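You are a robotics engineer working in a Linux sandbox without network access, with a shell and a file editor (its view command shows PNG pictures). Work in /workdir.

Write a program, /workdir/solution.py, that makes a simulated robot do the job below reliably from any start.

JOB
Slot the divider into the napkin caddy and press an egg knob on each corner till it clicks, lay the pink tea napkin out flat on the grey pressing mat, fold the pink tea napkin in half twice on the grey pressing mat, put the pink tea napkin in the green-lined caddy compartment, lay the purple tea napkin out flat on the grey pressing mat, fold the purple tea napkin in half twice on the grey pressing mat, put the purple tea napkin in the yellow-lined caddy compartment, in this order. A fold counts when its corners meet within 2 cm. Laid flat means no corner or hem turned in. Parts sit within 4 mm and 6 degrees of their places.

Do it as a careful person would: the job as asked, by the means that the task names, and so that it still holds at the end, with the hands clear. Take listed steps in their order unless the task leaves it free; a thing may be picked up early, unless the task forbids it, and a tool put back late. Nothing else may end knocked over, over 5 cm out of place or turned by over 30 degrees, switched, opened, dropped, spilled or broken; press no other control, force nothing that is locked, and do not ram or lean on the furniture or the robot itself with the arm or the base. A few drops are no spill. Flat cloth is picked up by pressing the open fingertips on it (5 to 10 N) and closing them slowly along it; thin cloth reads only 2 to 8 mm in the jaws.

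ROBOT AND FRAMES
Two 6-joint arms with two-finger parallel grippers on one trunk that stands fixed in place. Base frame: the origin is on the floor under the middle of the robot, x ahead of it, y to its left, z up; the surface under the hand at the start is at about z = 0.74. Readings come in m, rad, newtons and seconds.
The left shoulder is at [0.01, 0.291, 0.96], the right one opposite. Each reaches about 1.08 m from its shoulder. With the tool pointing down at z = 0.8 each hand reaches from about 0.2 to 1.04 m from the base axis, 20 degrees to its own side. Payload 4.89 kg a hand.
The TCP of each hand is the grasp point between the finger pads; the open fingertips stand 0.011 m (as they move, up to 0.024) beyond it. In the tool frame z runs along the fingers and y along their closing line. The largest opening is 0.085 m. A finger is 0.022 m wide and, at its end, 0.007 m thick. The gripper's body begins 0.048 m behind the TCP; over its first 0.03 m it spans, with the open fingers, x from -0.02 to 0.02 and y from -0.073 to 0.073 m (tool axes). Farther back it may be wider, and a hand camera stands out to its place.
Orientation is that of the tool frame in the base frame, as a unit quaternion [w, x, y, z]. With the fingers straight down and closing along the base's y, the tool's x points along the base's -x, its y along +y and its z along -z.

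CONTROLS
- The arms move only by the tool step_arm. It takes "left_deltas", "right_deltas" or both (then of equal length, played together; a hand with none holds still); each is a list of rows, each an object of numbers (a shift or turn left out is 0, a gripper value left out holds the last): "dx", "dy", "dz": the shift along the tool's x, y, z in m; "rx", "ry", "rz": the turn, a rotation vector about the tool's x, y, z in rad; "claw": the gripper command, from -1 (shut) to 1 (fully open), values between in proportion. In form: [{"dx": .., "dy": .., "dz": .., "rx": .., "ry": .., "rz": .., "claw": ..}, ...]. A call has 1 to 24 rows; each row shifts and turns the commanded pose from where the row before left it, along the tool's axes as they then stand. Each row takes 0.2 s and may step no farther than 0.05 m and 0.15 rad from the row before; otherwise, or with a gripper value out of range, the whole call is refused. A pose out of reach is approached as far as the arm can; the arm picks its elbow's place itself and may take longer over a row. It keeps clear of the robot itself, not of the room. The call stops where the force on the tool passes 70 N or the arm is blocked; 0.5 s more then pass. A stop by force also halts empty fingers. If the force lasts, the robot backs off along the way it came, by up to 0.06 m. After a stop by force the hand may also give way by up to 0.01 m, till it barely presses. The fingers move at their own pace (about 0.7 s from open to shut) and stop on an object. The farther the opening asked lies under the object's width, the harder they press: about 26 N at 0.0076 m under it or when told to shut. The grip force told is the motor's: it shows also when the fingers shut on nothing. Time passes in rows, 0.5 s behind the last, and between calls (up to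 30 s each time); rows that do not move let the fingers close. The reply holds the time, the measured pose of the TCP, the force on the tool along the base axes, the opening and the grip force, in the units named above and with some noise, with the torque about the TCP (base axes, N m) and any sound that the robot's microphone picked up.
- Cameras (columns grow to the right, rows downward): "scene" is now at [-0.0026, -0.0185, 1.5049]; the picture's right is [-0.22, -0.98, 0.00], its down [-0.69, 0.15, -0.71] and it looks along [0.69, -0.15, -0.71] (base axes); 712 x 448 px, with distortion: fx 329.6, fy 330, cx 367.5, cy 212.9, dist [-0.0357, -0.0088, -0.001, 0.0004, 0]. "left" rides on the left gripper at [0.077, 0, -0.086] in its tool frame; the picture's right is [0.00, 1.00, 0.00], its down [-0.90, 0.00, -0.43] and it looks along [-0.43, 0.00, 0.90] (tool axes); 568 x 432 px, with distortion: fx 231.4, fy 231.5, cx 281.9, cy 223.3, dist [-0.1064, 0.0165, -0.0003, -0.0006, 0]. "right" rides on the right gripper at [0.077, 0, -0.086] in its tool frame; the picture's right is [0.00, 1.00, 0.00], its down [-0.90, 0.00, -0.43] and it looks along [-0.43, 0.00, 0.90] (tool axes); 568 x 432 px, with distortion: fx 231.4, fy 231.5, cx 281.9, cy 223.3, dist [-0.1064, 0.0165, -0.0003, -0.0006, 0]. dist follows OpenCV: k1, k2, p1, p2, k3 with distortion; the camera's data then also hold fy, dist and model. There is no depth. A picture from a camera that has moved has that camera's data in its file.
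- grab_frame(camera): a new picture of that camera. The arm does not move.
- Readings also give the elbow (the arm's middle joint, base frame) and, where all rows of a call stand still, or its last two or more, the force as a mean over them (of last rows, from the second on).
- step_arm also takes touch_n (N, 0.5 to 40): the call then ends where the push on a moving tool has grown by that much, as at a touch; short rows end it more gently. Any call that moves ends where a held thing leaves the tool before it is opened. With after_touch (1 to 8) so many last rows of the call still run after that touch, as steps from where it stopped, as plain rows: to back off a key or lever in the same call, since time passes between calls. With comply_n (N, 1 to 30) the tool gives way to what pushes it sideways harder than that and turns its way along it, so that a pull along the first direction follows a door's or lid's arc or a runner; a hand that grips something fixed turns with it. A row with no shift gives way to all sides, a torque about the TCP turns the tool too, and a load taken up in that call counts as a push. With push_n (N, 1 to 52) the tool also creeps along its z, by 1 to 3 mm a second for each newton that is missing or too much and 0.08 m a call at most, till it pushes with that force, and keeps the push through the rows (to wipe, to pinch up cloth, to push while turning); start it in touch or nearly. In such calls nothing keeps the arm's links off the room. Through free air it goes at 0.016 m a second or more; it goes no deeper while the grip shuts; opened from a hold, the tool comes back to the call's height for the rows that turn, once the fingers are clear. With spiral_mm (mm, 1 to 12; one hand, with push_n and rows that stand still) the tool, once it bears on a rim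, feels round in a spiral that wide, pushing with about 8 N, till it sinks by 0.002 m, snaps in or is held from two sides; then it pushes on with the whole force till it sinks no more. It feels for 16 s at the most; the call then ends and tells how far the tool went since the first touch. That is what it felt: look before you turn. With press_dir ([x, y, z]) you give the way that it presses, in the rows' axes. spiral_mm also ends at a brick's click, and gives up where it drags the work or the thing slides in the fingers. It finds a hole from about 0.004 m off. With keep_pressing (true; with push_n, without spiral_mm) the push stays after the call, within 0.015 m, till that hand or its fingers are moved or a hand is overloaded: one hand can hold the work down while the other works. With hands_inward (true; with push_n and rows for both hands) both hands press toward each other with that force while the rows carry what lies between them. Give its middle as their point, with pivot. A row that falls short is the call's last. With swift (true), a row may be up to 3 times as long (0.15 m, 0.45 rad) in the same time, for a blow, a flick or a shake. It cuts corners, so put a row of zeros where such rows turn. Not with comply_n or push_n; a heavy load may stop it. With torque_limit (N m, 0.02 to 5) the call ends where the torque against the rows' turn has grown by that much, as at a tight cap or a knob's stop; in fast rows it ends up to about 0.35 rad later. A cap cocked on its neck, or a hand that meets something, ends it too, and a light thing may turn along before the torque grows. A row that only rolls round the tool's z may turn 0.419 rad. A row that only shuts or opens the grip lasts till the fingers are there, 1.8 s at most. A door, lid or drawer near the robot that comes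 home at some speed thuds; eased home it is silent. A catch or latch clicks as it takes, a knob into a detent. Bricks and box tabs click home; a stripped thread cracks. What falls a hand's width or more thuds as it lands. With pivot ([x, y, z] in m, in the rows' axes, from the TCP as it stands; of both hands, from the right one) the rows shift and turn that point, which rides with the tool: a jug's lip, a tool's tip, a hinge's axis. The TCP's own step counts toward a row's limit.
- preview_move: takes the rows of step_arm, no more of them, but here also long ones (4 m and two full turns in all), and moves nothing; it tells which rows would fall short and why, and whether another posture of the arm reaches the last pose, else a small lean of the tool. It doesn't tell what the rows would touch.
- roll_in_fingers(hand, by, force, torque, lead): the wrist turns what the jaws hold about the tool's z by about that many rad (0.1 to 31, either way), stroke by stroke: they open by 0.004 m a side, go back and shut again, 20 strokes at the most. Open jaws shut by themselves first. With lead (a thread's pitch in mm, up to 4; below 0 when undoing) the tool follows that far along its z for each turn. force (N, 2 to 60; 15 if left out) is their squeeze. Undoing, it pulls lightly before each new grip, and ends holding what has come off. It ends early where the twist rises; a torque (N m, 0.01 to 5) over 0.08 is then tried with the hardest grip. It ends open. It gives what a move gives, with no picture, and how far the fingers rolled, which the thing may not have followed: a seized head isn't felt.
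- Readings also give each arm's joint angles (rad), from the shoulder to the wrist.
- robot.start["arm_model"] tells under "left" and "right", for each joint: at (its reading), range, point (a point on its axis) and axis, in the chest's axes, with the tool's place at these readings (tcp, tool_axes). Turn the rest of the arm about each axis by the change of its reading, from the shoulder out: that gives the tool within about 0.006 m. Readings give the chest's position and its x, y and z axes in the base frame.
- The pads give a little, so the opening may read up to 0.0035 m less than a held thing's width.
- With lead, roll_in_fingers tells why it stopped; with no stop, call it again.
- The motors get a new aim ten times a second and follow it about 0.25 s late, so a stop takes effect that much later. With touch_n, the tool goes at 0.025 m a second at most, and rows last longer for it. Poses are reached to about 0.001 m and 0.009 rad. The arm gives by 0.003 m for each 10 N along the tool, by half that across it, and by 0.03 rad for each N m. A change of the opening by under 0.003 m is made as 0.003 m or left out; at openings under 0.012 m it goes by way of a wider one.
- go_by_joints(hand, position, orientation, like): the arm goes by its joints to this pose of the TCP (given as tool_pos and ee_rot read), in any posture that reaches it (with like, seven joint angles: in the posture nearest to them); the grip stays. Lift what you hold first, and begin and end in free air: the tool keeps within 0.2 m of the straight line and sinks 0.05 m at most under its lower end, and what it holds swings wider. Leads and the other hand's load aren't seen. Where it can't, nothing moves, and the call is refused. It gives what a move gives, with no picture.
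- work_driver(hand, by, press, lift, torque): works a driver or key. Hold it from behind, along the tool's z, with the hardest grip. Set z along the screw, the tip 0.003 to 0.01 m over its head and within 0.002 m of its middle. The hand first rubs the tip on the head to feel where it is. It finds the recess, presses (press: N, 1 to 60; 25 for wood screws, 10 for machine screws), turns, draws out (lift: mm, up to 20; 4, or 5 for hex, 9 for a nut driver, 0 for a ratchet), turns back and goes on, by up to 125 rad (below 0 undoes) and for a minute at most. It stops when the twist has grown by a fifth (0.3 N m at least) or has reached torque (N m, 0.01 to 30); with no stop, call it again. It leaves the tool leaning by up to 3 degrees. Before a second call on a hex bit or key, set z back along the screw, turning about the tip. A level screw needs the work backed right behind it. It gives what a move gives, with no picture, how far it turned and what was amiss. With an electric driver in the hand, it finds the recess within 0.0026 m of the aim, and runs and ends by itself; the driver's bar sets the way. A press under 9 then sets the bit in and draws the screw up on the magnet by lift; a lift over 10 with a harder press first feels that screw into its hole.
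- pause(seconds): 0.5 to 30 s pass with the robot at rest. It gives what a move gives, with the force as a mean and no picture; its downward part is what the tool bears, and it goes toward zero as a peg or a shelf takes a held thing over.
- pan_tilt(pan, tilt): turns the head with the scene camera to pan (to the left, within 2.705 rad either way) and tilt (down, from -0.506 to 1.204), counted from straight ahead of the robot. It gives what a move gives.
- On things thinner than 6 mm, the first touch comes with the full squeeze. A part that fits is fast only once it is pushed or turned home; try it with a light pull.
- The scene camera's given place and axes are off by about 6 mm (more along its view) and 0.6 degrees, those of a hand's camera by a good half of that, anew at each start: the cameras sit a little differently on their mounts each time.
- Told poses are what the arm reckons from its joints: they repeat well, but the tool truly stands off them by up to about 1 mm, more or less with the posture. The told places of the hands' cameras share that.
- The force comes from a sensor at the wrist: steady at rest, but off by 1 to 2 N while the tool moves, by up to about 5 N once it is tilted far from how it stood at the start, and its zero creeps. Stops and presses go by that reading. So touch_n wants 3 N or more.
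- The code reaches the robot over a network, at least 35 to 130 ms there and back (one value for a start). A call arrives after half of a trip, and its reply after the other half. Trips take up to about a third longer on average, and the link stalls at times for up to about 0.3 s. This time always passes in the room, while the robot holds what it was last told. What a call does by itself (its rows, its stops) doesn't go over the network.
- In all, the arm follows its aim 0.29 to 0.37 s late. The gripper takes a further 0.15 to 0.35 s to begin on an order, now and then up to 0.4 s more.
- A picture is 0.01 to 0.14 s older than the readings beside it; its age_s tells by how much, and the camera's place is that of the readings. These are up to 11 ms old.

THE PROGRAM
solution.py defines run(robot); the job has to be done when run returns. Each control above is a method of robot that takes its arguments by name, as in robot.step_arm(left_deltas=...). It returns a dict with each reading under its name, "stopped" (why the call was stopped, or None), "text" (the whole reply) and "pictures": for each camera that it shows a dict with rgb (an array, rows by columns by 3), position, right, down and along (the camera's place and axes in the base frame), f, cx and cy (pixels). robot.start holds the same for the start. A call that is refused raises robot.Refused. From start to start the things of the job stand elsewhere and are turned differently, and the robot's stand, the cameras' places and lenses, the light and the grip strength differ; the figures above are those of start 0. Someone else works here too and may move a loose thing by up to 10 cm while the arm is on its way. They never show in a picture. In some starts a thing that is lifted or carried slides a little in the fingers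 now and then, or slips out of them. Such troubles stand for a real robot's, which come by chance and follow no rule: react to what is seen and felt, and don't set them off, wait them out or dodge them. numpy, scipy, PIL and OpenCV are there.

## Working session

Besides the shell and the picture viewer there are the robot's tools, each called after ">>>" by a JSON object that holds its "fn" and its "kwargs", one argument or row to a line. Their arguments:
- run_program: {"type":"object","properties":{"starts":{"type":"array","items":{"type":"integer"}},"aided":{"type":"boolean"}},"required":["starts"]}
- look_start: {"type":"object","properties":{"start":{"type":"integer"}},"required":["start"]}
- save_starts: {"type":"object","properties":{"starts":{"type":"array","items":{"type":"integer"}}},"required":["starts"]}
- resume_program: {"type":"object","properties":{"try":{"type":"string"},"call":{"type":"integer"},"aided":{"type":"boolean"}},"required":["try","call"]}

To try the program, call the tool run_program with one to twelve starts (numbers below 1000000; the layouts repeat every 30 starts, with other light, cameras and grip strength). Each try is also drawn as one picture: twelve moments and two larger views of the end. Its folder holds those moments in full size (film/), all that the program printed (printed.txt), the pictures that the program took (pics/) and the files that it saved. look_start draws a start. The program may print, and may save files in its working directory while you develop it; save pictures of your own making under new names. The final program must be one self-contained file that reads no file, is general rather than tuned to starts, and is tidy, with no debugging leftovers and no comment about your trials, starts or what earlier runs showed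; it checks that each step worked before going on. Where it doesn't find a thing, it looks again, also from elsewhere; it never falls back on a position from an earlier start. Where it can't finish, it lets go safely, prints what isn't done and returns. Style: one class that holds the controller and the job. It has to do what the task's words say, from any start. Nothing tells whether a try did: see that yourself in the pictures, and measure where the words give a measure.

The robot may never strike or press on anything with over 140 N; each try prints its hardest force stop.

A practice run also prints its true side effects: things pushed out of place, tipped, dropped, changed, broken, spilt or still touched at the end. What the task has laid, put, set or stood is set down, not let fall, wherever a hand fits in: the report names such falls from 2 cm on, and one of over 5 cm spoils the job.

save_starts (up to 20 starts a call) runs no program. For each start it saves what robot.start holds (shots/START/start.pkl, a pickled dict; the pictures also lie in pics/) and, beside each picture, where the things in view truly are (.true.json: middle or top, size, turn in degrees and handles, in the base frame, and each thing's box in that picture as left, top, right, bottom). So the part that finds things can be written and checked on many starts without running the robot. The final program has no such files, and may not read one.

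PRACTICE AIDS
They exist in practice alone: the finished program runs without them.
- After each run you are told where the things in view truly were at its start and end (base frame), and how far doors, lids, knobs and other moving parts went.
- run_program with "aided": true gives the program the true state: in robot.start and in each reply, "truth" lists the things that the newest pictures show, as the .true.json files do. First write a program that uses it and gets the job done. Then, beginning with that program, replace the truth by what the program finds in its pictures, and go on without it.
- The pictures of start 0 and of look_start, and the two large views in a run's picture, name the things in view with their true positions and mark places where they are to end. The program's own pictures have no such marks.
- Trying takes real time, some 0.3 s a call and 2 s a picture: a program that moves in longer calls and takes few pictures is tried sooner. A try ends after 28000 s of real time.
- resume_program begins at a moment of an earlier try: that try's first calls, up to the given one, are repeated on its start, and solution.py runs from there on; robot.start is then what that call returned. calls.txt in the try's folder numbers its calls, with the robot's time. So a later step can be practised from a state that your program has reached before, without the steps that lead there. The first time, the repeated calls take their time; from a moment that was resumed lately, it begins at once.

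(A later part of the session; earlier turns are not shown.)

>>> {"fn": "run_program", "kwargs": {
  "starts": [103,104,105,106,107,108,109,110,111,112,113,115],
  "aided": true
}}

```text
start 103: the program ran to its end; ended at 1202 s after 517 calls; force stops 0; side effects: none; picture: runs/066_start103/film.png
truly, at the start (base frame, m): napkin caddy middle [0.895, -0.465, 0.76], turned -81.0 degrees; caddy divider middle [0.81, -0.212, 0.771], turned -89.0 degrees; egg knob middle [0.734, -0.165, 0.76], turned -4.0 degrees; egg knob middle [0.657, -0.118, 0.76], turned -159.0 degrees; egg knob middle [0.656, -0.212, 0.76], turned 10.0 degrees; egg knob middle [0.879, -0.218, 0.76], turned -106.0 degrees; tea napkin middle [0.615, 0.203, 0.759], its own corners [[0.631, 0.309, 0.745], [0.652, 0.184, 0.741], [0.594, 0.086, 0.741], [0.58, 0.136, 0.767]], 21% lying open; grey pressing mat top [0.753, -0.158, 0.745], turned -90.0 degrees; green-lined caddy compartment top [0.8, -0.48, 0.748], turned -81.0 degrees; tea napkin middle [0.898, 0.156, 0.756], its own corners [[0.797, 0.238, 0.755], [0.843, 0.17, 0.741], [0.996, 0.114, 0.741], [0.98, 0.231, 0.741]], 29% lying open; yellow-lined caddy compartment top [0.989, -0.45, 0.748], turned -81.0 degrees
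truly, at the end (base frame, m): napkin caddy middle [0.895, -0.465, 0.76], turned -81.0 degrees; caddy divider middle [0.894, -0.465, 0.778], turned -81.0 degrees; egg knob middle [1.102, -0.517, 0.788], turned -28.0 degrees; egg knob middle [0.688, -0.414, 0.788], turned 169.0 degrees; egg knob middle [0.715, -0.579, 0.788], turned -24.0 degrees; egg knob middle [1.075, -0.351, 0.788], turned -119.0 degrees; tea napkin middle [0.801, -0.487, 0.752], its own corners [[0.862, -0.405, 0.757], [0.86, -0.406, 0.755], [0.86, -0.413, 0.749], [0.858, -0.412, 0.756]], 26% lying open; grey pressing mat top [0.753, -0.158, 0.745], turned -90.0 degrees; green-lined caddy compartment top [0.8, -0.48, 0.748], turned -81.0 degrees; tea napkin middle [0.909, -0.123, 0.754], its own corners [[0.973, -0.015, 0.741], [0.942, -0.125, 0.764], [0.742, -0.152, 0.746], [0.808, -0.095, 0.753]], 29% lying open; yellow-lined caddy compartment top [0.989, -0.45, 0.748], turned -81.0 degrees
Stopped: time. Not done: flattening, folding and stowing the purple napkin.

start 104: the program ran to its end; ended at 1325 s after 555 calls; force stops 0; side effects: none; picture: runs/066_start104/film.png
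truly, at the start (base frame, m): napkin caddy middle [0.79, -0.358, 0.76], turned -108.0 degrees; caddy divider middle [0.773, 0.065, 0.771], turned -79.0 degrees; egg knob middle [0.697, 0.144, 0.76], turned 118.0 degrees; egg knob middle [0.825, -0.083, 0.76], turned -52.0 degrees; egg knob middle [0.737, -0.078, 0.76], turned -7.0 degrees; egg knob middle [0.665, 0.027, 0.76], turned 174.0 degrees; tea napkin middle [0.575, 0.347, 0.757], its own corners [[0.637, 0.433, 0.742], [0.587, 0.342, 0.741], [0.522, 0.235, 0.741], [0.621, 0.36, 0.775]], 20% lying open; grey pressing mat top [0.703, 0.042, 0.745], turned -90.0 degrees; green-lined caddy compartment top [0.699, -0.328, 0.748], turned -108.0 degrees; tea napkin middle [0.856, 0.369, 0.755], its own corners [[0.732, 0.429, 0.741], [0.799, 0.357, 0.741], [0.957, 0.348, 0.741], [0.94, 0.469, 0.741]], 32% lying open; yellow-lined caddy compartment top [0.882, -0.387, 0.748], turned -108.0 degrees
truly, at the end (base frame, m): napkin caddy middle [0.79, -0.359, 0.76], turned -108.0 degrees; caddy divider middle [0.789, -0.36, 0.778], turned -108.0 degrees; egg knob middle [0.629, -0.219, 0.788], turned 83.0 degrees; egg knob middle [1.002, -0.339, 0.788], turned -74.0 degrees; egg knob middle [0.951, -0.499, 0.788], turned -42.0 degrees; egg knob middle [0.577, -0.379, 0.788], turned 133.0 degrees; tea napkin middle [0.689, -0.347, 0.753], its own corners [[0.642, -0.26, 0.753], [0.641, -0.267, 0.749], [0.634, -0.267, 0.759], [0.64, -0.26, 0.753]], 24% lying open; grey pressing mat top [0.703, 0.042, 0.745], turned -90.0 degrees; green-lined caddy compartment top [0.698, -0.33, 0.748], turned -108.0 degrees; tea napkin middle [0.628, 0.046, 0.751], its own corners [[0.543, -0.011, 0.75], [0.568, -0.021, 0.746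], [0.56, -0.026, 0.76], [0.559, -0.027, 0.751]], 26% lying open; yellow-lined caddy compartment top [0.881, -0.389, 0.748], turned -108.0 degrees
Stopped: time. Not done: flattening, folding and stowing the purple napkin.

start 105: the program ran to its end; ended at 1143 s after 486 calls; force stops 0; side effects: none; picture: runs/066_start105/film.png
truly, at the start (base frame, m): napkin caddy middle [0.693, -0.431, 0.76], turned -85.0 degrees; caddy divider middle [0.716, -0.179, 0.771], turned -102.0 degrees; egg knob middle [0.598, -0.033, 0.76], turned -33.0 degrees; egg knob middle [0.647, -0.214, 0.76], turned 126.0 degrees; egg knob middle [0.604, -0.127, 0.76], turned -101.0 degrees; egg knob middle [0.517, -0.112, 0.76], turned -138.0 degrees; tea napkin middle [0.587, 0.207, 0.76], its own corners [[0.65, 0.304, 0.741], [0.605, 0.185, 0.744], [0.518, 0.115, 0.741], [0.474, 0.257, 0.741]], 28% lying open; grey pressing mat top [0.653, -0.108, 0.745], turned -90.0 degrees; green-lined caddy compartment top [0.597, -0.44, 0.748], turned -85.0 degrees; tea napkin middle [0.831, 0.259, 0.756], its own corners [[0.706, 0.247, 0.752], [0.771, 0.223, 0.743], [0.927, 0.185, 0.747], [0.869, 0.374, 0.741]], 29% lying open; yellow-lined caddy compartment top [0.788, -0.423, 0.748], turned -85.0 degrees
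truly, at the end (base frame, m): napkin caddy middle [0.693, -0.431, 0.76], turned -85.0 degrees; caddy divider middle [0.693, -0.43, 0.778], turned -85.0 degrees; egg knob middle [0.49, -0.364, 0.788], turned -77.0 degrees; egg knob middle [0.881, -0.33, 0.788], turned 115.0 degrees; egg knob middle [0.895, -0.498, 0.788], turned -129.0 degrees; egg knob middle [0.505, -0.531, 0.788], turned 172.0 degrees; tea napkin middle [0.599, -0.453, 0.751], its own corners [[0.522, -0.386, 0.75], [0.523, -0.386, 0.752], [0.518, -0.402, 0.764], [0.525, -0.392, 0.749]], 26% lying open; grey pressing mat top [0.653, -0.108, 0.745], turned -90.0 degrees; green-lined caddy compartment top [0.597, -0.439, 0.748], turned -85.0 degrees; tea napkin middle [0.668, -0.103, 0.747], its own corners [[0.733, 0.042, 0.746], [0.537, 0.04, 0.746], [0.528, -0.249, 0.746], [0.728, -0.251, 0.746]], 80% lying open; yellow-lined caddy compartment top [0.788, -0.423, 0.748], turned -85.0 degrees
Stopped: time. Not done: flattening, folding and stowing the purple napkin.

start 106: the program ran to its end; ended at 1099 s after 481 calls; force stops 0; side effects: none; picture: runs/066_start106/film.png
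truly, at the start (base frame, m): napkin caddy middle [0.635, -0.536, 0.76], turned 82.0 degrees; caddy divider middle [0.702, -0.185, 0.771], turned -120.0 degrees; egg knob middle [0.529, -0.213, 0.76], turned -157.0 degrees; egg knob middle [0.578, -0.247, 0.76], turned -27.0 degrees; egg knob middle [0.576, -0.296, 0.76], turned 7.0 degrees; egg knob middle [0.529, -0.274, 0.76], turned -95.0 degrees; tea napkin middle [0.514, 0.17, 0.757], its own corners [[0.597, 0.246, 0.741], [0.528, 0.149, 0.741], [0.433, 0.096, 0.741], [0.413, 0.144, 0.754]], 21% lying open; grey pressing mat top [0.603, -0.158, 0.745], turned -90.0 degrees; green-lined caddy compartment top [0.73, -0.549, 0.748], turned 82.0 degrees; tea napkin middle [0.761, 0.164, 0.756], its own corners [[0.634, 0.153, 0.752], [0.719, 0.129, 0.741], [0.893, 0.156, 0.741], [0.766, 0.268, 0.765]], 28% lying open; yellow-lined caddy compartment top [0.54, -0.522, 0.748], turned 82.0 degrees
truly, at the end (base frame, m): napkin caddy middle [0.635, -0.536, 0.76], turned 82.0 degrees; caddy divider middle [0.635, -0.536, 0.778], turned -98.0 degrees; egg knob middle [0.817, -0.646, 0.788], turned 154.0 degrees; egg knob middle [0.429, -0.593, 0.788], turned -80.0 degrees; egg knob middle [0.452, -0.427, 0.788], turned -20.0 degrees; egg knob middle [0.84, -0.48, 0.788], turned -121.0 degrees; tea napkin middle [0.6, -0.083, 0.749], its own corners [[0.408, -0.066, 0.748], [0.543, -0.043, 0.751], [0.804, -0.107, 0.744], [0.526, -0.148, 0.75]], 44% lying open; grey pressing mat top [0.603, -0.158, 0.745], turned -90.0 degrees; green-lined caddy compartment top [0.73, -0.549, 0.748], turned 82.0 degrees; tea napkin middle [0.761, 0.164, 0.756], its own corners [[0.634, 0.153, 0.752], [0.719, 0.129, 0.741],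 [0.893, 0.156, 0.741], [0.766, 0.268, 0.765]], 28% lying open; yellow-lined caddy compartment top [0.539, -0.523, 0.748], turned 82.0 degrees
Stopped: time. Not done: flattening, folding and stowing the pink napkin; flattening, folding and stowing the purple napkin.

start 107: the program ran to its end; ended at 1207 s after 519 calls; force stops 2, the hardest at 70 N; side effects: none; picture: runs/066_start107/film.png
truly, at the start (base frame, m): napkin caddy middle [0.569, -0.325, 0.76], turned -94.0 degrees; caddy divider middle [0.645, -0.012, 0.771], turned -92.0 degrees; egg knob middle [0.469, 0.046, 0.76], turned 61.0 degrees; egg knob middle [0.491, -0.088, 0.76], turned -34.0 degrees; egg knob middle [0.686, -0.087, 0.76], turned -167.0 degrees; egg knob middle [0.603, -0.046, 0.76], turned 126.0 degrees; tea napkin middle [0.432, 0.314, 0.754], its own corners [[0.523, 0.384, 0.741], [0.508, 0.295, 0.741], [0.307, 0.254, 0.732], [0.397, 0.367, 0.741]], 27% lying open; grey pressing mat top [0.553, -0.008, 0.745], turned -90.0 degrees; green-lined caddy compartment top [0.473, -0.319, 0.748], turned -94.0 degrees; tea napkin middle [0.704, 0.364, 0.755], its own corners [[0.576, 0.395, 0.741], [0.668, 0.358, 0.74], [0.795, 0.286, 0.748], [0.76, 0.462, 0.741]], 30% lying open; yellow-lined caddy compartment top [0.664, -0.331, 0.748], turned -94.0 degrees
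truly, at the end (base frame, m): napkin caddy middle [0.568, -0.325, 0.76], turned -94.0 degrees; caddy divider middle [0.568, -0.325, 0.778], turned -94.0 degrees; egg knob middle [0.379, -0.228, 0.788], turned 47.0 degrees; egg knob middle [0.367, -0.396, 0.788], turned -89.0 degrees; egg knob middle [0.77, -0.255, 0.788], turned -178.0 degrees; egg knob middle [0.758, -0.422, 0.788], turned 96.0 degrees; tea napkin middle [0.648, 0.037, 0.752], its own corners [[0.767, 0.09, 0.752], [0.54, 0.098, 0.746], [0.559, 0.089, 0.752], [0.787, 0.093, 0.748]], 33% lying open; grey pressing mat top [0.553, -0.008, 0.745], turned -90.0 degrees; green-lined caddy compartment top [0.473, -0.319, 0.748], turned -94.0 degrees; tea napkin middle [0.704, 0.364, 0.755], its own corners [[0.576, 0.395, 0.741], [0.668, 0.358, 0.74], [0.795, 0.286, 0.748], [0.76, 0.462, 0.741]], 30% lying open; yellow-lined caddy compartment top [0.664, -0.332, 0.748], turned -94.0 degrees
Stopped: time. Not done: flattening, folding and stowing the pink napkin; flattening, folding and stowing the purple napkin.

start 108: the program ran to its end; ended at 1154 s after 490 calls; force stops 4, the hardest at 70 N; side effects: none; picture: runs/066_start108/film.png
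truly, at the start (base frame, m): napkin caddy middle [0.601, -0.489, 0.76], turned 78.0 degrees; caddy divider middle [0.597, -0.142, 0.771], turned -76.0 degrees; egg knob middle [0.668, -0.279, 0.76], turned -160.0 degrees; egg knob middle [0.471, -0.17, 0.76], turned -48.0 degrees; egg knob middle [0.675, -0.068, 0.76], turned -30.0 degrees; egg knob middle [0.684, -0.186, 0.76], turned 151.0 degrees; tea napkin middle [0.437, 0.175, 0.76], its own corners [[0.517, 0.244, 0.741], [0.451, 0.164, 0.741], [0.361, 0.089, 0.741], [0.467, 0.179, 0.781]], 20% lying open; grey pressing mat top [0.553, -0.158, 0.745], turned -90.0 degrees; green-lined caddy compartment top [0.695, -0.51, 0.748], turned 78.0 degrees; tea napkin middle [0.692, 0.094, 0.755], its own corners [[0.57, 0.154, 0.743], [0.652, 0.092, 0.74], [0.788, 0.097, 0.741], [0.747, 0.197, 0.741]], 33% lying open; yellow-lined caddy compartment top [0.507, -0.468, 0.748], turned 78.0 degrees
truly, at the end (base frame, m): napkin caddy middle [0.6, -0.489, 0.76], turned 78.0 degrees; caddy divider middle [0.6, -0.49, 0.778], turned -102.0 degrees; egg knob middle [0.774, -0.613, 0.788], turned -170.0 degrees; egg knob middle [0.81, -0.449, 0.788], turned -82.0 degrees; egg knob middle [0.427, -0.365, 0.788], turned -48.0 degrees; egg knob middle [0.391, -0.53, 0.788], turned 103.0 degrees; tea napkin middle [0.546, -0.193, 0.75], its own corners [[0.734, -0.133, 0.746], [0.453, -0.089, 0.746], [0.37, -0.171, 0.756], [0.518, -0.175, 0.752]], 51% lying open; grey pressing mat top [0.553, -0.158, 0.745], turned -90.0 degrees; green-lined caddy compartment top [0.694, -0.51, 0.748], turned 78.0 degrees; tea napkin middle [0.692, 0.094, 0.755], its own corners [[0.57, 0.154, 0.743], [0.652, 0.092, 0.74], [0.788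, 0.097, 0.741], [0.747, 0.197, 0.741]], 33% lying open; yellow-lined caddy compartment top [0.506, -0.469, 0.748], turned 78.0 degrees
Stopped: time. Not done: flattening, folding and stowing the pink napkin; flattening, folding and stowing the purple napkin.

start 109: the program ran to its end; ended at 1253 s after 554 calls; force stops 0; side effects: none; picture: runs/066_start109/film.png
truly, at the start (base frame, m): napkin caddy middle [0.766, -0.378, 0.76], turned 92.0 degrees; caddy divider middle [0.731, -0.054, 0.771], turned -101.0 degrees; egg knob middle [0.577, -0.035, 0.76], turned 137.0 degrees; egg knob middle [0.568, 0.046, 0.76], turned -78.0 degrees; egg knob middle [0.672, -0.039, 0.76], turned 36.0 degrees; egg knob middle [0.605, -0.137, 0.76], turned -44.0 degrees; tea napkin middle [0.562, 0.328, 0.76], its own corners [[0.624, 0.426, 0.743], [0.572, 0.321, 0.74], [0.501, 0.224, 0.741], [0.555, 0.278, 0.754]], 18% lying open; grey pressing mat top [0.653, -0.008, 0.745], turned -90.0 degrees; green-lined caddy compartment top [0.862, -0.375, 0.748], turned 92.0 degrees; tea napkin middle [0.807, 0.292, 0.754], its own corners [[0.691, 0.368, 0.748], [0.725, 0.292, 0.746], [0.912, 0.236, 0.743], [0.905, 0.337, 0.741]], 26% lying open; yellow-lined caddy compartment top [0.67, -0.381, 0.748], turned 92.0 degrees
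truly, at the end (base frame, m): napkin caddy middle [0.766, -0.378, 0.76], turned 92.0 degrees; caddy divider middle [0.767, -0.379, 0.778], turned -88.0 degrees; egg knob middle [0.965, -0.456, 0.788], turned 97.0 degrees; egg knob middle [0.959, -0.288, 0.788], turned -109.0 degrees; egg knob middle [0.573, -0.468, 0.788], turned -21.0 degrees; egg knob middle [0.568, -0.3, 0.788], turned -73.0 degrees; tea napkin middle [0.864, -0.384, 0.753], its own corners [[0.793, -0.306, 0.749], [0.809, -0.319, 0.748], [0.796, -0.327, 0.768], [0.796, -0.305, 0.754]], 26% lying open; grey pressing mat top [0.653, -0.008, 0.745], turned -90.0 degrees; green-lined caddy compartment top [0.862, -0.375, 0.748], turned 92.0 degrees; tea napkin middle [0.59, -0.009, 0.749], its own corners [[0.52, -0.078, 0.753], [0.542, -0.086, 0.746], [0.517, -0.079, 0.746], [0.516, -0.081, 0.75]], 25% lying open; yellow-lined caddy compartment top [0.67, -0.381, 0.748], turned 92.0 degrees
Stopped: time. Not done: flattening, folding and stowing the purple napkin.

start 110: the program ran to its end; ended at 1315 s after 561 calls; force stops 1, the hardest at 70 N; side effects: none; picture: runs/066_start110/film.png
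truly, at the start (base frame, m): napkin caddy middle [0.647, -0.512, 0.76], turned -87.0 degrees; caddy divider middle [0.674, -0.09, 0.771], turned -108.0 degrees; egg knob middle [0.531, 0.033, 0.76], turned 29.0 degrees; egg knob middle [0.676, -0.233, 0.76], turned 152.0 degrees; egg knob middle [0.603, -0.125, 0.76], turned 124.0 degrees; egg knob middle [0.513, -0.228, 0.76], turned -20.0 degrees; tea napkin middle [0.491, 0.241, 0.757], its own corners [[0.534, 0.334, 0.741], [0.52, 0.202, 0.741], [0.439, 0.129, 0.741], [0.502, 0.244, 0.78]], 20% lying open; grey pressing mat top [0.603, -0.108, 0.745], turned -90.0 degrees; green-lined caddy compartment top [0.551, -0.517, 0.748], turned -87.0 degrees; tea napkin middle [0.69, 0.252, 0.759], its own corners [[0.584, 0.289, 0.751], [0.656, 0.243, 0.741], [0.777, 0.166, 0.741], [0.678, 0.301, 0.753]], 21% lying open; yellow-lined caddy compartment top [0.743, -0.507, 0.748], turned -87.0 degrees
truly, at the end (base frame, m): napkin caddy middle [0.648, -0.513, 0.76], turned -87.0 degrees; caddy divider middle [0.647, -0.515, 0.778], turned -87.0 degrees; egg knob middle [0.447, -0.439, 0.788], turned -23.0 degrees; egg knob middle [0.839, -0.419, 0.788], turned 134.0 degrees; egg knob middle [0.848, -0.586, 0.788], turned 86.0 degrees; egg knob middle [0.456, -0.606, 0.788], turned -79.0 degrees; tea napkin middle [0.583, -0.11, 0.749], its own corners [[0.521, -0.175, 0.752], [0.508, -0.177, 0.751], [0.512, -0.181, 0.752], [0.522, -0.181, 0.746]], 26% lying open; grey pressing mat top [0.603, -0.108, 0.745], turned -90.0 degrees; green-lined caddy compartment top [0.552, -0.517, 0.748], turned -87.0 degrees; tea napkin middle [0.69, 0.252, 0.759], its own corners [[0.584, 0.289, 0.751], [0.656, 0.243, 0.741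], [0.777, 0.166, 0.741], [0.678, 0.301, 0.753]], 21% lying open; yellow-lined caddy compartment top [0.743, -0.508, 0.748], turned -87.0 degrees; twig nest middle [0.54, 0.84, 0.747], turned -90.0 degrees
Stopped: time. Not done: flattening, folding and stowing the pink napkin; flattening, folding and stowing the purple napkin.

start 111: the program ran to its end; ended at 1119 s after 468 calls; force stops 0; side effects: none; picture: runs/066_start111/film.png
truly, at the start (base frame, m): napkin caddy middle [0.641, -0.494, 0.76], turned -113.0 degrees; caddy divider middle [0.564, -0.097, 0.771], turned -91.0 degrees; egg knob middle [0.691, -0.07, 0.76], turned -47.0 degrees; egg knob middle [0.521, -0.163, 0.76], turned 148.0 degrees; egg knob middle [0.645, -0.197, 0.76], turned -23.0 degrees; egg knob middle [0.499, -0.236, 0.76], turned -70.0 degrees; tea napkin middle [0.521, 0.216, 0.759], its own corners [[0.55, 0.314, 0.741], [0.544, 0.197, 0.741], [0.51, 0.103, 0.741], [0.558, 0.243, 0.776]], 20% lying open; grey pressing mat top [0.603, -0.108, 0.745], turned -90.0 degrees; green-lined caddy compartment top [0.553, -0.456, 0.748], turned -113.0 degrees; tea napkin middle [0.768, 0.156, 0.755], its own corners [[0.664, 0.244, 0.75], [0.701, 0.169, 0.751], [0.849, 0.101, 0.741], [0.871, 0.214, 0.741]], 32% lying open; yellow-lined caddy compartment top [0.729, -0.533, 0.748], turned -113.0 degrees
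truly, at the end (base frame, m): napkin caddy middle [0.642, -0.495, 0.76], turned -114.0 degrees; caddy divider middle [0.643, -0.495, 0.778], turned -114.0 degrees; egg knob middle [0.855, -0.497, 0.788], turned -85.0 degrees; egg knob middle [0.496, -0.34, 0.788], turned 133.0 degrees; egg knob middle [0.788, -0.651, 0.788], turned -62.0 degrees; egg knob middle [0.429, -0.494, 0.788], turned -105.0 degrees; tea napkin middle [0.556, -0.472, 0.751], its own corners [[0.528, -0.375, 0.751], [0.528, -0.382, 0.749], [0.533, -0.379, 0.759], [0.529, -0.376, 0.752]], 26% lying open; grey pressing mat top [0.603, -0.108, 0.745], turned -90.0 degrees; green-lined caddy compartment top [0.554, -0.457, 0.748], turned -114.0 degrees; tea napkin middle [0.668, -0.103, 0.748], its own corners [[0.725, -0.25, 0.756], [0.716, 0.035, 0.762], [0.745, 0.036, 0.746], [0.739, -0.241, 0.752]], 49% lying open; yellow-lined caddy compartment top [0.73, -0.534, 0.748], turned -114.0 degrees
Stopped: time. Not done: flattening, folding and stowing the purple napkin.

start 112: the program ran to its end; ended at 1163 s after 491 calls; force stops 0; side effects: none; picture: runs/066_start112/film.png
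truly, at the start (base frame, m): napkin caddy middle [0.715, -0.496, 0.76], turned 104.0 degrees; caddy divider middle [0.714, -0.073, 0.771], turned -81.0 degrees; egg knob middle [0.539, -0.145, 0.76], turned -148.0 degrees; egg knob middle [0.664, -0.213, 0.76], turned -133.0 degrees; egg knob middle [0.637, -0.098, 0.76], turned -93.0 degrees; egg knob middle [0.548, -0.196, 0.76], turned 56.0 degrees; tea napkin middle [0.567, 0.223, 0.755], its own corners [[0.651, 0.293, 0.742], [0.57, 0.213, 0.741], [0.496, 0.139, 0.741], [0.569, 0.18, 0.756]], 18% lying open; grey pressing mat top [0.653, -0.108, 0.745], turned -90.0 degrees; green-lined caddy compartment top [0.808, -0.472, 0.748], turned 104.0 degrees; tea napkin middle [0.805, 0.192, 0.756], its own corners [[0.692, 0.233, 0.751], [0.745, 0.174, 0.741], [0.899, 0.114, 0.741], [0.87, 0.275, 0.741]], 26% lying open; yellow-lined caddy compartment top [0.622, -0.519, 0.748], turned 104.0 degrees
truly, at the end (base frame, m): napkin caddy middle [0.716, -0.496, 0.76], turned 104.0 degrees; caddy divider middle [0.715, -0.494, 0.778], turned -75.0 degrees; egg knob middle [0.884, -0.366, 0.788], turned 175.0 degrees; egg knob middle [0.547, -0.627, 0.788], turned 178.0 degrees; egg knob middle [0.505, -0.464, 0.788], turned -131.0 degrees; egg knob middle [0.926, -0.529, 0.788], turned 21.0 degrees; tea napkin middle [0.811, -0.477, 0.751], its own corners [[0.73, -0.431, 0.749], [0.726, -0.434, 0.756], [0.726, -0.422, 0.751], [0.725, -0.423, 0.75]], 27% lying open; grey pressing mat top [0.653, -0.108, 0.745], turned -90.0 degrees; green-lined caddy compartment top [0.808, -0.472, 0.748], turned 104.0 degrees; tea napkin middle [0.71, -0.105, 0.748], its own corners [[0.768, 0.038, 0.759], [0.779, 0.041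, 0.748], [0.775, -0.247, 0.749], [0.778, -0.245, 0.758]], 47% lying open; yellow-lined caddy compartment top [0.623, -0.52, 0.748], turned 104.0 degrees
Stopped: time. Not done: flattening, folding and stowing the purple napkin.

start 113: the program ran to its end; ended at 1218 s after 511 calls; force stops 0; side effects: none; picture: runs/066_start113/film.png
truly, at the start (base frame, m): napkin caddy middle [0.604, -0.44, 0.76], turned -66.0 degrees; caddy divider middle [0.535, -0.024, 0.771], turned -96.0 degrees; egg knob middle [0.622, -0.143, 0.76], turned 142.0 degrees; egg knob middle [0.485, 0.078, 0.76], turned 64.0 degrees; egg knob middle [0.451, -0.06, 0.76], turned 138.0 degrees; egg knob middle [0.604, -0.031, 0.76], turned -104.0 degrees; tea napkin middle [0.412, 0.288, 0.757], its own corners [[0.467, 0.386, 0.741], [0.48, 0.28, 0.741], [0.348, 0.142, 0.741], [0.446, 0.285, 0.784]], 25% lying open; grey pressing mat top [0.553, -0.058, 0.745], turned -90.0 degrees; green-lined caddy compartment top [0.517, -0.479, 0.748], turned -66.0 degrees; tea napkin middle [0.645, 0.324, 0.753], its own corners [[0.513, 0.317, 0.746], [0.584, 0.279, 0.747], [0.77, 0.326, 0.741], [0.672, 0.449, 0.741]], 32% lying open; yellow-lined caddy compartment top [0.692, -0.401, 0.748], turned -66.0 degrees
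truly, at the end (base frame, m): napkin caddy middle [0.607, -0.44, 0.76], turned -66.0 degrees; caddy divider middle [0.607, -0.441, 0.778], turned -66.0 degrees; egg knob middle [0.752, -0.284, 0.788], turned 131.0 degrees; egg knob middle [0.393, -0.443, 0.788], turned 6.0 degrees; egg knob middle [0.461, -0.596, 0.788], turned 67.0 degrees; egg knob middle [0.82, -0.438, 0.788], turned -140.0 degrees; tea napkin middle [0.575, -0.066, 0.749], its own corners [[0.514, -0.22, 0.749], [0.522, -0.213, 0.755], [0.501, 0.077, 0.751], [0.491, 0.073, 0.75]], 48% lying open; grey pressing mat top [0.553, -0.058, 0.745], turned -90.0 degrees; green-lined caddy compartment top [0.519, -0.479, 0.748], turned -66.0 degrees; tea napkin middle [0.645, 0.324, 0.753], its own corners [[0.513, 0.317, 0.746], [0.584, 0.279, 0.747], [0.77, 0.326, 0.741], [0.672, 0.449, 0.741]], 32% lying open; yellow-lined caddy compartment top [0.694, -0.401, 0.748], turned -66.0 degrees
Stopped: time. Not done: flattening, folding and stowing the pink napkin; flattening, folding and stowing the purple napkin.

start 115: the program ran to its end; ended at 1134 s after 484 calls; force stops 0; side effects: none; picture: runs/066_start115/film.png
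truly, at the start (base frame, m): napkin caddy middle [0.648, -0.555, 0.76], turned 92.0 degrees; caddy divider middle [0.552, -0.143, 0.771], turned -88.0 degrees; egg knob middle [0.64, -0.166, 0.76], turned -18.0 degrees; egg knob middle [0.584, -0.308, 0.76], turned -5.0 degrees; egg knob middle [0.479, -0.265, 0.76], turned -18.0 degrees; egg knob middle [0.658, -0.115, 0.76], turned -76.0 degrees; tea napkin middle [0.49, 0.192, 0.757], its own corners [[0.531, 0.292, 0.741], [0.503, 0.184, 0.741], [0.466, 0.079, 0.741], [0.483, 0.156, 0.768]], 19% lying open; grey pressing mat top [0.603, -0.158, 0.745], turned -90.0 degrees; green-lined caddy compartment top [0.744, -0.552, 0.748], turned 92.0 degrees; tea napkin middle [0.804, 0.157, 0.756], its own corners [[0.689, 0.162, 0.75], [0.777, 0.122, 0.741], [0.911, 0.125, 0.741], [0.791, 0.249, 0.745]], 24% lying open; yellow-lined caddy compartment top [0.552, -0.558, 0.748], turned 92.0 degrees
truly, at the end (base frame, m): napkin caddy middle [0.647, -0.557, 0.76], turned 92.0 degrees; caddy divider middle [0.647, -0.556, 0.778], turned -88.0 degrees; egg knob middle [0.448, -0.479, 0.788], turned -63.0 degrees; egg knob middle [0.846, -0.634, 0.788], turned -25.0 degrees; egg knob middle [0.84, -0.466, 0.788], turned -36.0 degrees; egg knob middle [0.454, -0.647, 0.788], turned -121.0 degrees; tea napkin middle [0.693, -0.179, 0.75], its own corners [[0.735, -0.226, 0.751], [0.738, -0.221, 0.759], [0.557, -0.279, 0.747], [0.734, -0.242, 0.753]], 31% lying open; grey pressing mat top [0.603, -0.158, 0.745], turned -90.0 degrees; green-lined caddy compartment top [0.743, -0.553, 0.748], turned 92.0 degrees; tea napkin middle [0.804, 0.157, 0.756], its own corners [[0.689, 0.162, 0.75], [0.777, 0.122, 0.741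], [0.911, 0.125, 0.741], [0.791, 0.249, 0.745]], 24% lying open; yellow-lined caddy compartment top [0.551, -0.56, 0.748], turned 92.0 degrees
Stopped: time. Not done: flattening, folding and stowing the pink napkin; flattening, folding and stowing the purple napkin.
```

```bash
cd /workdir; python3 s4.py runs/066_start*
```

```text
== runs/066_start103
 ASSEMBLED 226/332
 .20T .26H .35H .40H .85H .96 .96 .96 .96H 1.00 FLAT t=680/1234
     b2.3/2.3 | [11 309x163] g17,6 g21,1 n2 g8,2 g9,1 | [16 302x157] h14 n1 h9 b2.9/3.2 | [19 159x155 F13] c20 g3,0 <MEET True> [21 159x155 F13]X b0.0 <stow False> [22 161x155 F12] b1.6 | [23 177x172 F49] .28P .37H .75H 1.01 1.02 FLAT t=1002/2070
     b2.0/2.3 | [29 309x165] g24,-1 g24,7 n2 g7,0 g8,1 | [34 309x153] h10 b3.6/2.9 | [36 157x155 F10] c37 g7,0 <MEET True> [38 156x156 F10] b1.6 | [39 156x152 F11] c40 g5,0 <MEET True> .27T END 1202/2719
== runs/066_start104
 ASSEMBLED 198/278
 .20T .50H .56H .58H 1.01 FLAT t=349/741
     b1.6/8.4 | [6 313x164] g24,0 g13,8 n2 g11,0 g9,1 n2 g9,1 g7,1 | [13 313x156] h8 b1.9/3.2 | [15 162x157 F11] c16 g5,0 <MEET True> [17 162x157 F11] b1.9 | [18 154x151 F12] c19 g11,0 <MEET True> .29T .38H .41H .46P .83H .88H .97 .97 .96 .96H .99 .97 .97 .97 FLAT t=1163/2380
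     b1.6/1.6 | [34 306x156] g-3,0 g-1,5 n2 g8,1 g5,0 | [39 300x155] h0 n1 h2 n1 h3 b2.4/2.4 | END 1325/2732
== runs/066_start105
 ASSEMBLED 230/337
 .27T .37H .74H .99 .99 1.00 FLAT t=396/800
     b2.1/7.7 | [7 311x164] g18,1 g15,10 n2 g7,2 g9,1 | [12 309x157] h15 n1 h9 b2.8/3.2 | [15 157x153 F9] c16 g6,0 <MEET True> [17 157x152 F9] b1.8 | [18 154x149 F24] c19 g21,0 <MEET False> .24P .25H .27H .31P .41H .72H .88H 1.01 FLAT t=841/1822
     b2.1/2.1 | [28 321x163] g24,0 g1,13 n2 g8,2 g15,1 n2 g10,2 g8,2 | [35 309x155] h10 b2.4/3.5 | [37 160x156 F18] c38 g4,0 <MEET True> [39 159x158 F18] b3.5 | [40 155x154 F21] c41 g17,0 <MEET True> .25T .33H .53H END 1143/2730
== runs/066_start106
 ASSEMBLED 234/350
 .20T .32H .59H .65H 1.00 FLAT t=390/843
     b2.4/2.8 | [6 316x165] g26,0 g13,15 n2 g6,4 g9,1 | [11 308x155] h10 b2.8/3.6 | [13 158x157 F10] c14 g2,0 <MEET True> [15 159x157 F10] b2.8 | [16 157x154 F20] c17 g16,0 <MEET False> .25P .22H .35H .36H .41H .58H .86H 1.02 1.02 FLAT t=855/1952
     b2.4/2.0 | [27 312x156] g0,5 g12,-1 n2 g8,5 g9,0 n2 g7,2 g6,2 | [34 305x156] h8 b2.8/4.4 | [36 158x157 F19] c37 g17,0 <MEET False> .27P .22H .29T END 1099/2769
== runs/066_start107
 ASSEMBLED 230/320
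 .25T .37H .66H .73H 1.00 1.01 FLAT t=404/810
     b9.1/1.9 | [7 309x155] g12,0 g0,5 n2 g9,0 g23,1 n2 g7,1 g11,0 n2 g7,0 g7,0 | [16 308x154] h5 b2.4/2.4 | [18 171x167 F43] <MEET False> .28P .52H .56XT .54T .41H .65H .88H!! .46H .63H .70H .99 1.00 FLAT t=960/2016
     b6.7/1.9 | [31 317x155] g10,16 g19,- n2 g8,1 g14,-4 n2 g8,1 g7,- | [38 306x155] h8 b2.4/2.9 | [40 167x157 F27] <MEET False> .27P .23H .30T END 1206/2772
== runs/066_start108
 ASSEMBLED 230/337
 .19T .40H .72H .92H 1.00 .99 1.00 1.00H 1.01 1.00 FLAT t=523/997
     b2.0/2.0 | [11 310x156] g1,10 g13,-2 n2 g5,1 g6,1 | [16 307x156] h9 b2.3/2.3 | [18 182x170 F46] .30P .24H .31T .44H .49H .76H 1.02 1.02 FLAT t=886/1851
     b2.0/2.0 | [27 306x167] g27,1 g23,2 n2 g7,1 g7,1 | [32 312x154] h8 b2.6/2.3 | [34 193x169 F70] .30P .50H .51T .43H END 1154/2761
== runs/066_start109
 ASSEMBLED 225/322
 .17T .35H .50H .86H 1.01 FLAT t=379/783
     b9.2/2.0 | [6 309x163] g13,7 g24,2 n2 g8,0 g8,6 n2 g5,1 g8,1 | [13 311x155] h8 b2.9/2.9 | [15 160x159 F21] c16 g7,0 <MEET True> [17 159x159 F21] b1.6 | [18 164x151 F28] c19 g14,0 <MEET True> .23T .39H .66H .97 .99 FLAT t=740/1429
     b2.0/2.0 | [25 311x150] g3,13 g10,0 n2 g7,2 g3,1 n2 g8,2 g7,1 | [32 307x152] h6 b2.3/3.2 | [34 162x159 F14] c35 g8,0 <MEET True> [36 161x158 F14]X b0.0 <stow False> [37 159x158 F13]X b0.0 <stow False> [38 159x157 F15] b1.2 | [39 162x151 F26] c40 g23,0 <MEET False> .25P .24H .54H .99 1.00 FLAT t=1135/2441
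     b2.3/8.5 | [46 310x164] g24,- g13,10 n2 g7,1 g8,1 | [51 308x155] h11 b6.4/3.2 | END 1252/2726
== runs/066_start110
 ASSEMBLED 246/362
 .20T .27H .36H .81H .97 .98 FLAT t=460/888
     b2.0/2.4 | [7 313x164] g25,1 g6,10 n2 g13,0 g7,0 n2 g11,0 g7,1 | [14 306x154] h10 b8.0/2.8 | [16 166x156 F25] c17 g25,0 <MEET False> .27P .25H .32T .50H .93H .99 .98 .98 .98H .91H .98 .99 .99 .99H .99 1.00 FLAT t=1145/2310
     b7.6/2.0 | [34 317x156] g12,1 g4,13 n2 g11,1 g8,2 | [39 313x151] h9 b2.4/3.6 | [41 157x154 F13] c42 g10,0 <MEET True> [43 156x155 F13]X b0.0 <stow False> [44 160x153 F14]X b0.0 <stow False> END 1314/2723
== runs/066_start111
 ASSEMBLED 207/299
 .19T .38H .63H .74H .99 1.00 FLAT t=392/835
     b8.4/8.4 | [7 307x154] g10,0 g12,1 n2 g8,0 g7,2 | [12 307x155] h10 b2.3/2.7 | [14 158x157 F15] c15 g13,0 <MEET True> [16 155x155 F15] b1.5 | [17 155x152 F11] c18 g2,0 <MEET True> .31T .22H!! .40H .66H .97 .99 FLAT t=764/1606
     b1.5/1.5 | [25 302x166] g25,0 g27,3 n2 g6,0 g7,1 | [30 307x152] h10 b2.3/2.3 | [32 154x152 F13] c33 g-,0 c34 g-,0 c35 g-,0 <MEET False> .25P .44H .45T .29H .49H .51H END 1119/2740
== runs/066_start112
 ASSEMBLED 216/321
 .17T .34H .85H .90H .91H 1.00 1.01 FLAT t=449/925
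     b8.7/1.9 | [8 310x155] g13,4 g15,0 n2 g7,1 g7,-1 | [13 305x155] h9 b2.5/3.1 | [15 164x157 F10] c16 g7,0 <MEET True> [17 163x158 F10] b1.5 | [18 161x151 F13] c19 g14,0 <MEET True> .24T .32H .45H .85H .98 .99 FLAT t=808/1645
     b9.3/9.3 | [26 307x153] g13,7 g18,0 n2 g8,0 g10,3 | [31 307x153] h12 n1 h9 b2.5/2.5 | [34 165x162 F22] <MEET False> .28P .35H .40T .34H .51H .51H END 1163/2770
== runs/066_start113
 ASSEMBLED 233/339
 .24T .42H .54H .99 .98 FLAT t=370/737
     b8.0/1.6 | [6 311x154] g4,0 g0,9 n2 g4,1 g8,0 | [11 308x155] h9 b2.4/3.6 | [13 162x156 F18] c14 g17,0 <MEET False> .26P .53H .54T .34H .95 .98 .99 FLAT t=761/1475
     b1.6/8.4 | [22 315x155] g1,13 g12,0 n2 g5,5 g6,1 | [27 309x154] h4 n1 h6 b2.0/2.4 | [30 169x166 F33] <MEET False> .28P .40H .45T .37H .51H .98 1.00 FLAT t=1152/2557
     b1.6/2.0 | [38 317x165] g24,1 g7,14 n2 g8,1 g9,3 | END 1218/2708
== runs/066_start115
 ASSEMBLED 189/275
 .19T .37H .54H .75H 1.01 1.01 FLAT t=359/767
     b2.1/8.3 | [7 315x163] g25,1 g14,10 n2 g9,2 g8,1 | [12 308x154] h8 b2.9/2.9 | [14 175x166 F40] <MEET False> .29P .29H .62T .58H .61H 1.00 1.00 FLAT t=685/1487
     b2.3/9.6 | [22 307x165] g25,1 g15,4 n2 g8,0 g7,1 | [27 310x153] h9 b2.9/3.1 | [29 167x163 F22] <MEET False> .27P .26H .31T .47H .52H 1.01 FLAT t=978/2434
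     b2.3/9.1 | [36 306x156] g3,4 g12,-2 n2 g4,1 g7,1 | [41 310x156] h7 b2.9/3.1 | [43 165x155 F29] c44 g26,0 <MEET False> .27P END 1134/2823
```

```bash
cd /workdir; python3 t50.py 066 | tail -45
```

```text
103#19 r u   7  -3  -2  -1 v   1  -2  -1   3 z   0   4  10   9 F13 | du  -3  -3  -3   8 dv   1   1   1  -4 z  -3   1   6   5 F12 2.9/3.2 0.0 1.6
103#36 r u   5  -1  -2  -1 v   1  -2  -3   3 z   1   5   7   9 F10 | du  -1  -2  -1   4 dv   0   1   0  -1 z   1   7   9   8 F11 3.6/2.9 1.6
104#15 l u   7  -4  -4   1 v   1   1  -2   0 z   1   3   3  11 F11 | du  -4   0   0   4 dv   2   0   1  -4 z   1   5   5  11 F12 1.9/3.2 1.9
105#15 l u   3  -2  -1   0 v   2  -4  -1   4 z   1   6   7   7 F 9 | du  -7  -6  -1  14 dv   4   4   0  -9 z   1   9  10  13 F24 2.8/3.2 1.8
105#37 l u   7  -4  -5   1 v   0  -2   0   2 z   1   2   3  18 F18 | du  -6  -2  -1   9 dv   3   3   2  -7 z   1   2   4  16 F21 2.4/3.5 3.5
106#13 l u   6  -2  -2  -1 v   3  -3   0  -1 z   0   1   5   7 F10 | du  -8  -2  -1  12 dv   5   2   0  -7 z   1   1   4   4 F20 2.8/3.6 2.8
106#36 l u   3   1  -9   5 v   4  -2  -1  -2 z   1   8   7  19 F19 2.8/4.4
107#18 l u  16  16 -19 -13 v -12 -11   2  20 z   1  14   1   4 F43 2.4/2.4
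107#40 l u  -8  -7   0  14 v   8   9 -11  -5 z   1  10   6  12 F27 2.4/2.9
108#18 l u   8 -25   8  10 v  -2  22 -11 -10 z   1   6   5   7 F46 2.3/2.3
108#34 l u  19  13 -38   5 v -12 -12  29  -5 z   1   6   8   9 F70 2.6/2.3
109#15 l u   6  -5  -5   4 v   9  -8  -3   2 z   0   1   5  18 F21 | du  -2  -3  -4   9 dv   2   2   0  -4 z   0   1   6  20 F28 2.9/2.9 1.6
109#34 l u   3  -2  -3   2 v   2  -1  -4   3 z   1   3  12   6 F14 | du  -1  -2   0   4 dv  -1   0   1   1 z  -2   2  10   4 F13 2.3/3.2 0.0 0.0 1.2
110#16 l u   5   0  -2  -3 v  -4 -11   1  14 z   1   1   5   9 F25 8.0/2.8
110#41 l u   8  -1  -4  -2 v  -2  -3   1   5 z   1   7   6   5 F13 | du  -1  -2  -2   5 dv   0   0   0  -1 z  -2   4   3   4 F14 2.4/3.6 0.0 0.0
111#14 l u   8   0  -3  -4 v  -1  -4  -1   6 z   1   2   4  10 F15 | du  -3  -1   2   3 dv   2   1   0  -2 z   1   3   4  11 F11 2.3/2.7 1.5
111#32 l u   7  -4  -3  -1 v  -1  -1   1   2 z   0   2   3  11 F13 2.3/2.3
112#15 l u   4  -2  -5   2 v   5   0  -2  -3 z   1   1   1   6 F10 | du   0  -3  -1   4 dv  -3   0   2   1 z   1   2   3   8 F13 2.5/3.1 1.5
112#34 l u   7 -11   0   4 v   0   9 -10   0 z   1   6   1   9 F22 2.5/2.5
113#13 l u   4  -7   0   3 v   5   3  -2  -5 z   0   1  11  13 F18 2.4/3.6
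113#30 l u   5 -13  -1   9 v   5  17 -12  -9 z   1   6   1   5 F33 2.0/2.4
115#14 l u   7 -20   9   4 v  -1  18  -9  -7 z   1   5  10  10 F40 2.9/2.9
115#29 l u   4 -10   2   4 v  -1   9 -10   1 z   2   9   7  12 F22 2.9/3.1
115#43 l u   8   5  -7  -6 v -10  -7   4  13 z   1   1   2  14 F29 2.9/3.1
  6  -3  -3   2   1  -2  -2   2 |   5   9   9   5   5   9   8   7
 -3  -2  -1   5   2   1   0  -4 |   3   1   2   3   2   1   1   3
```

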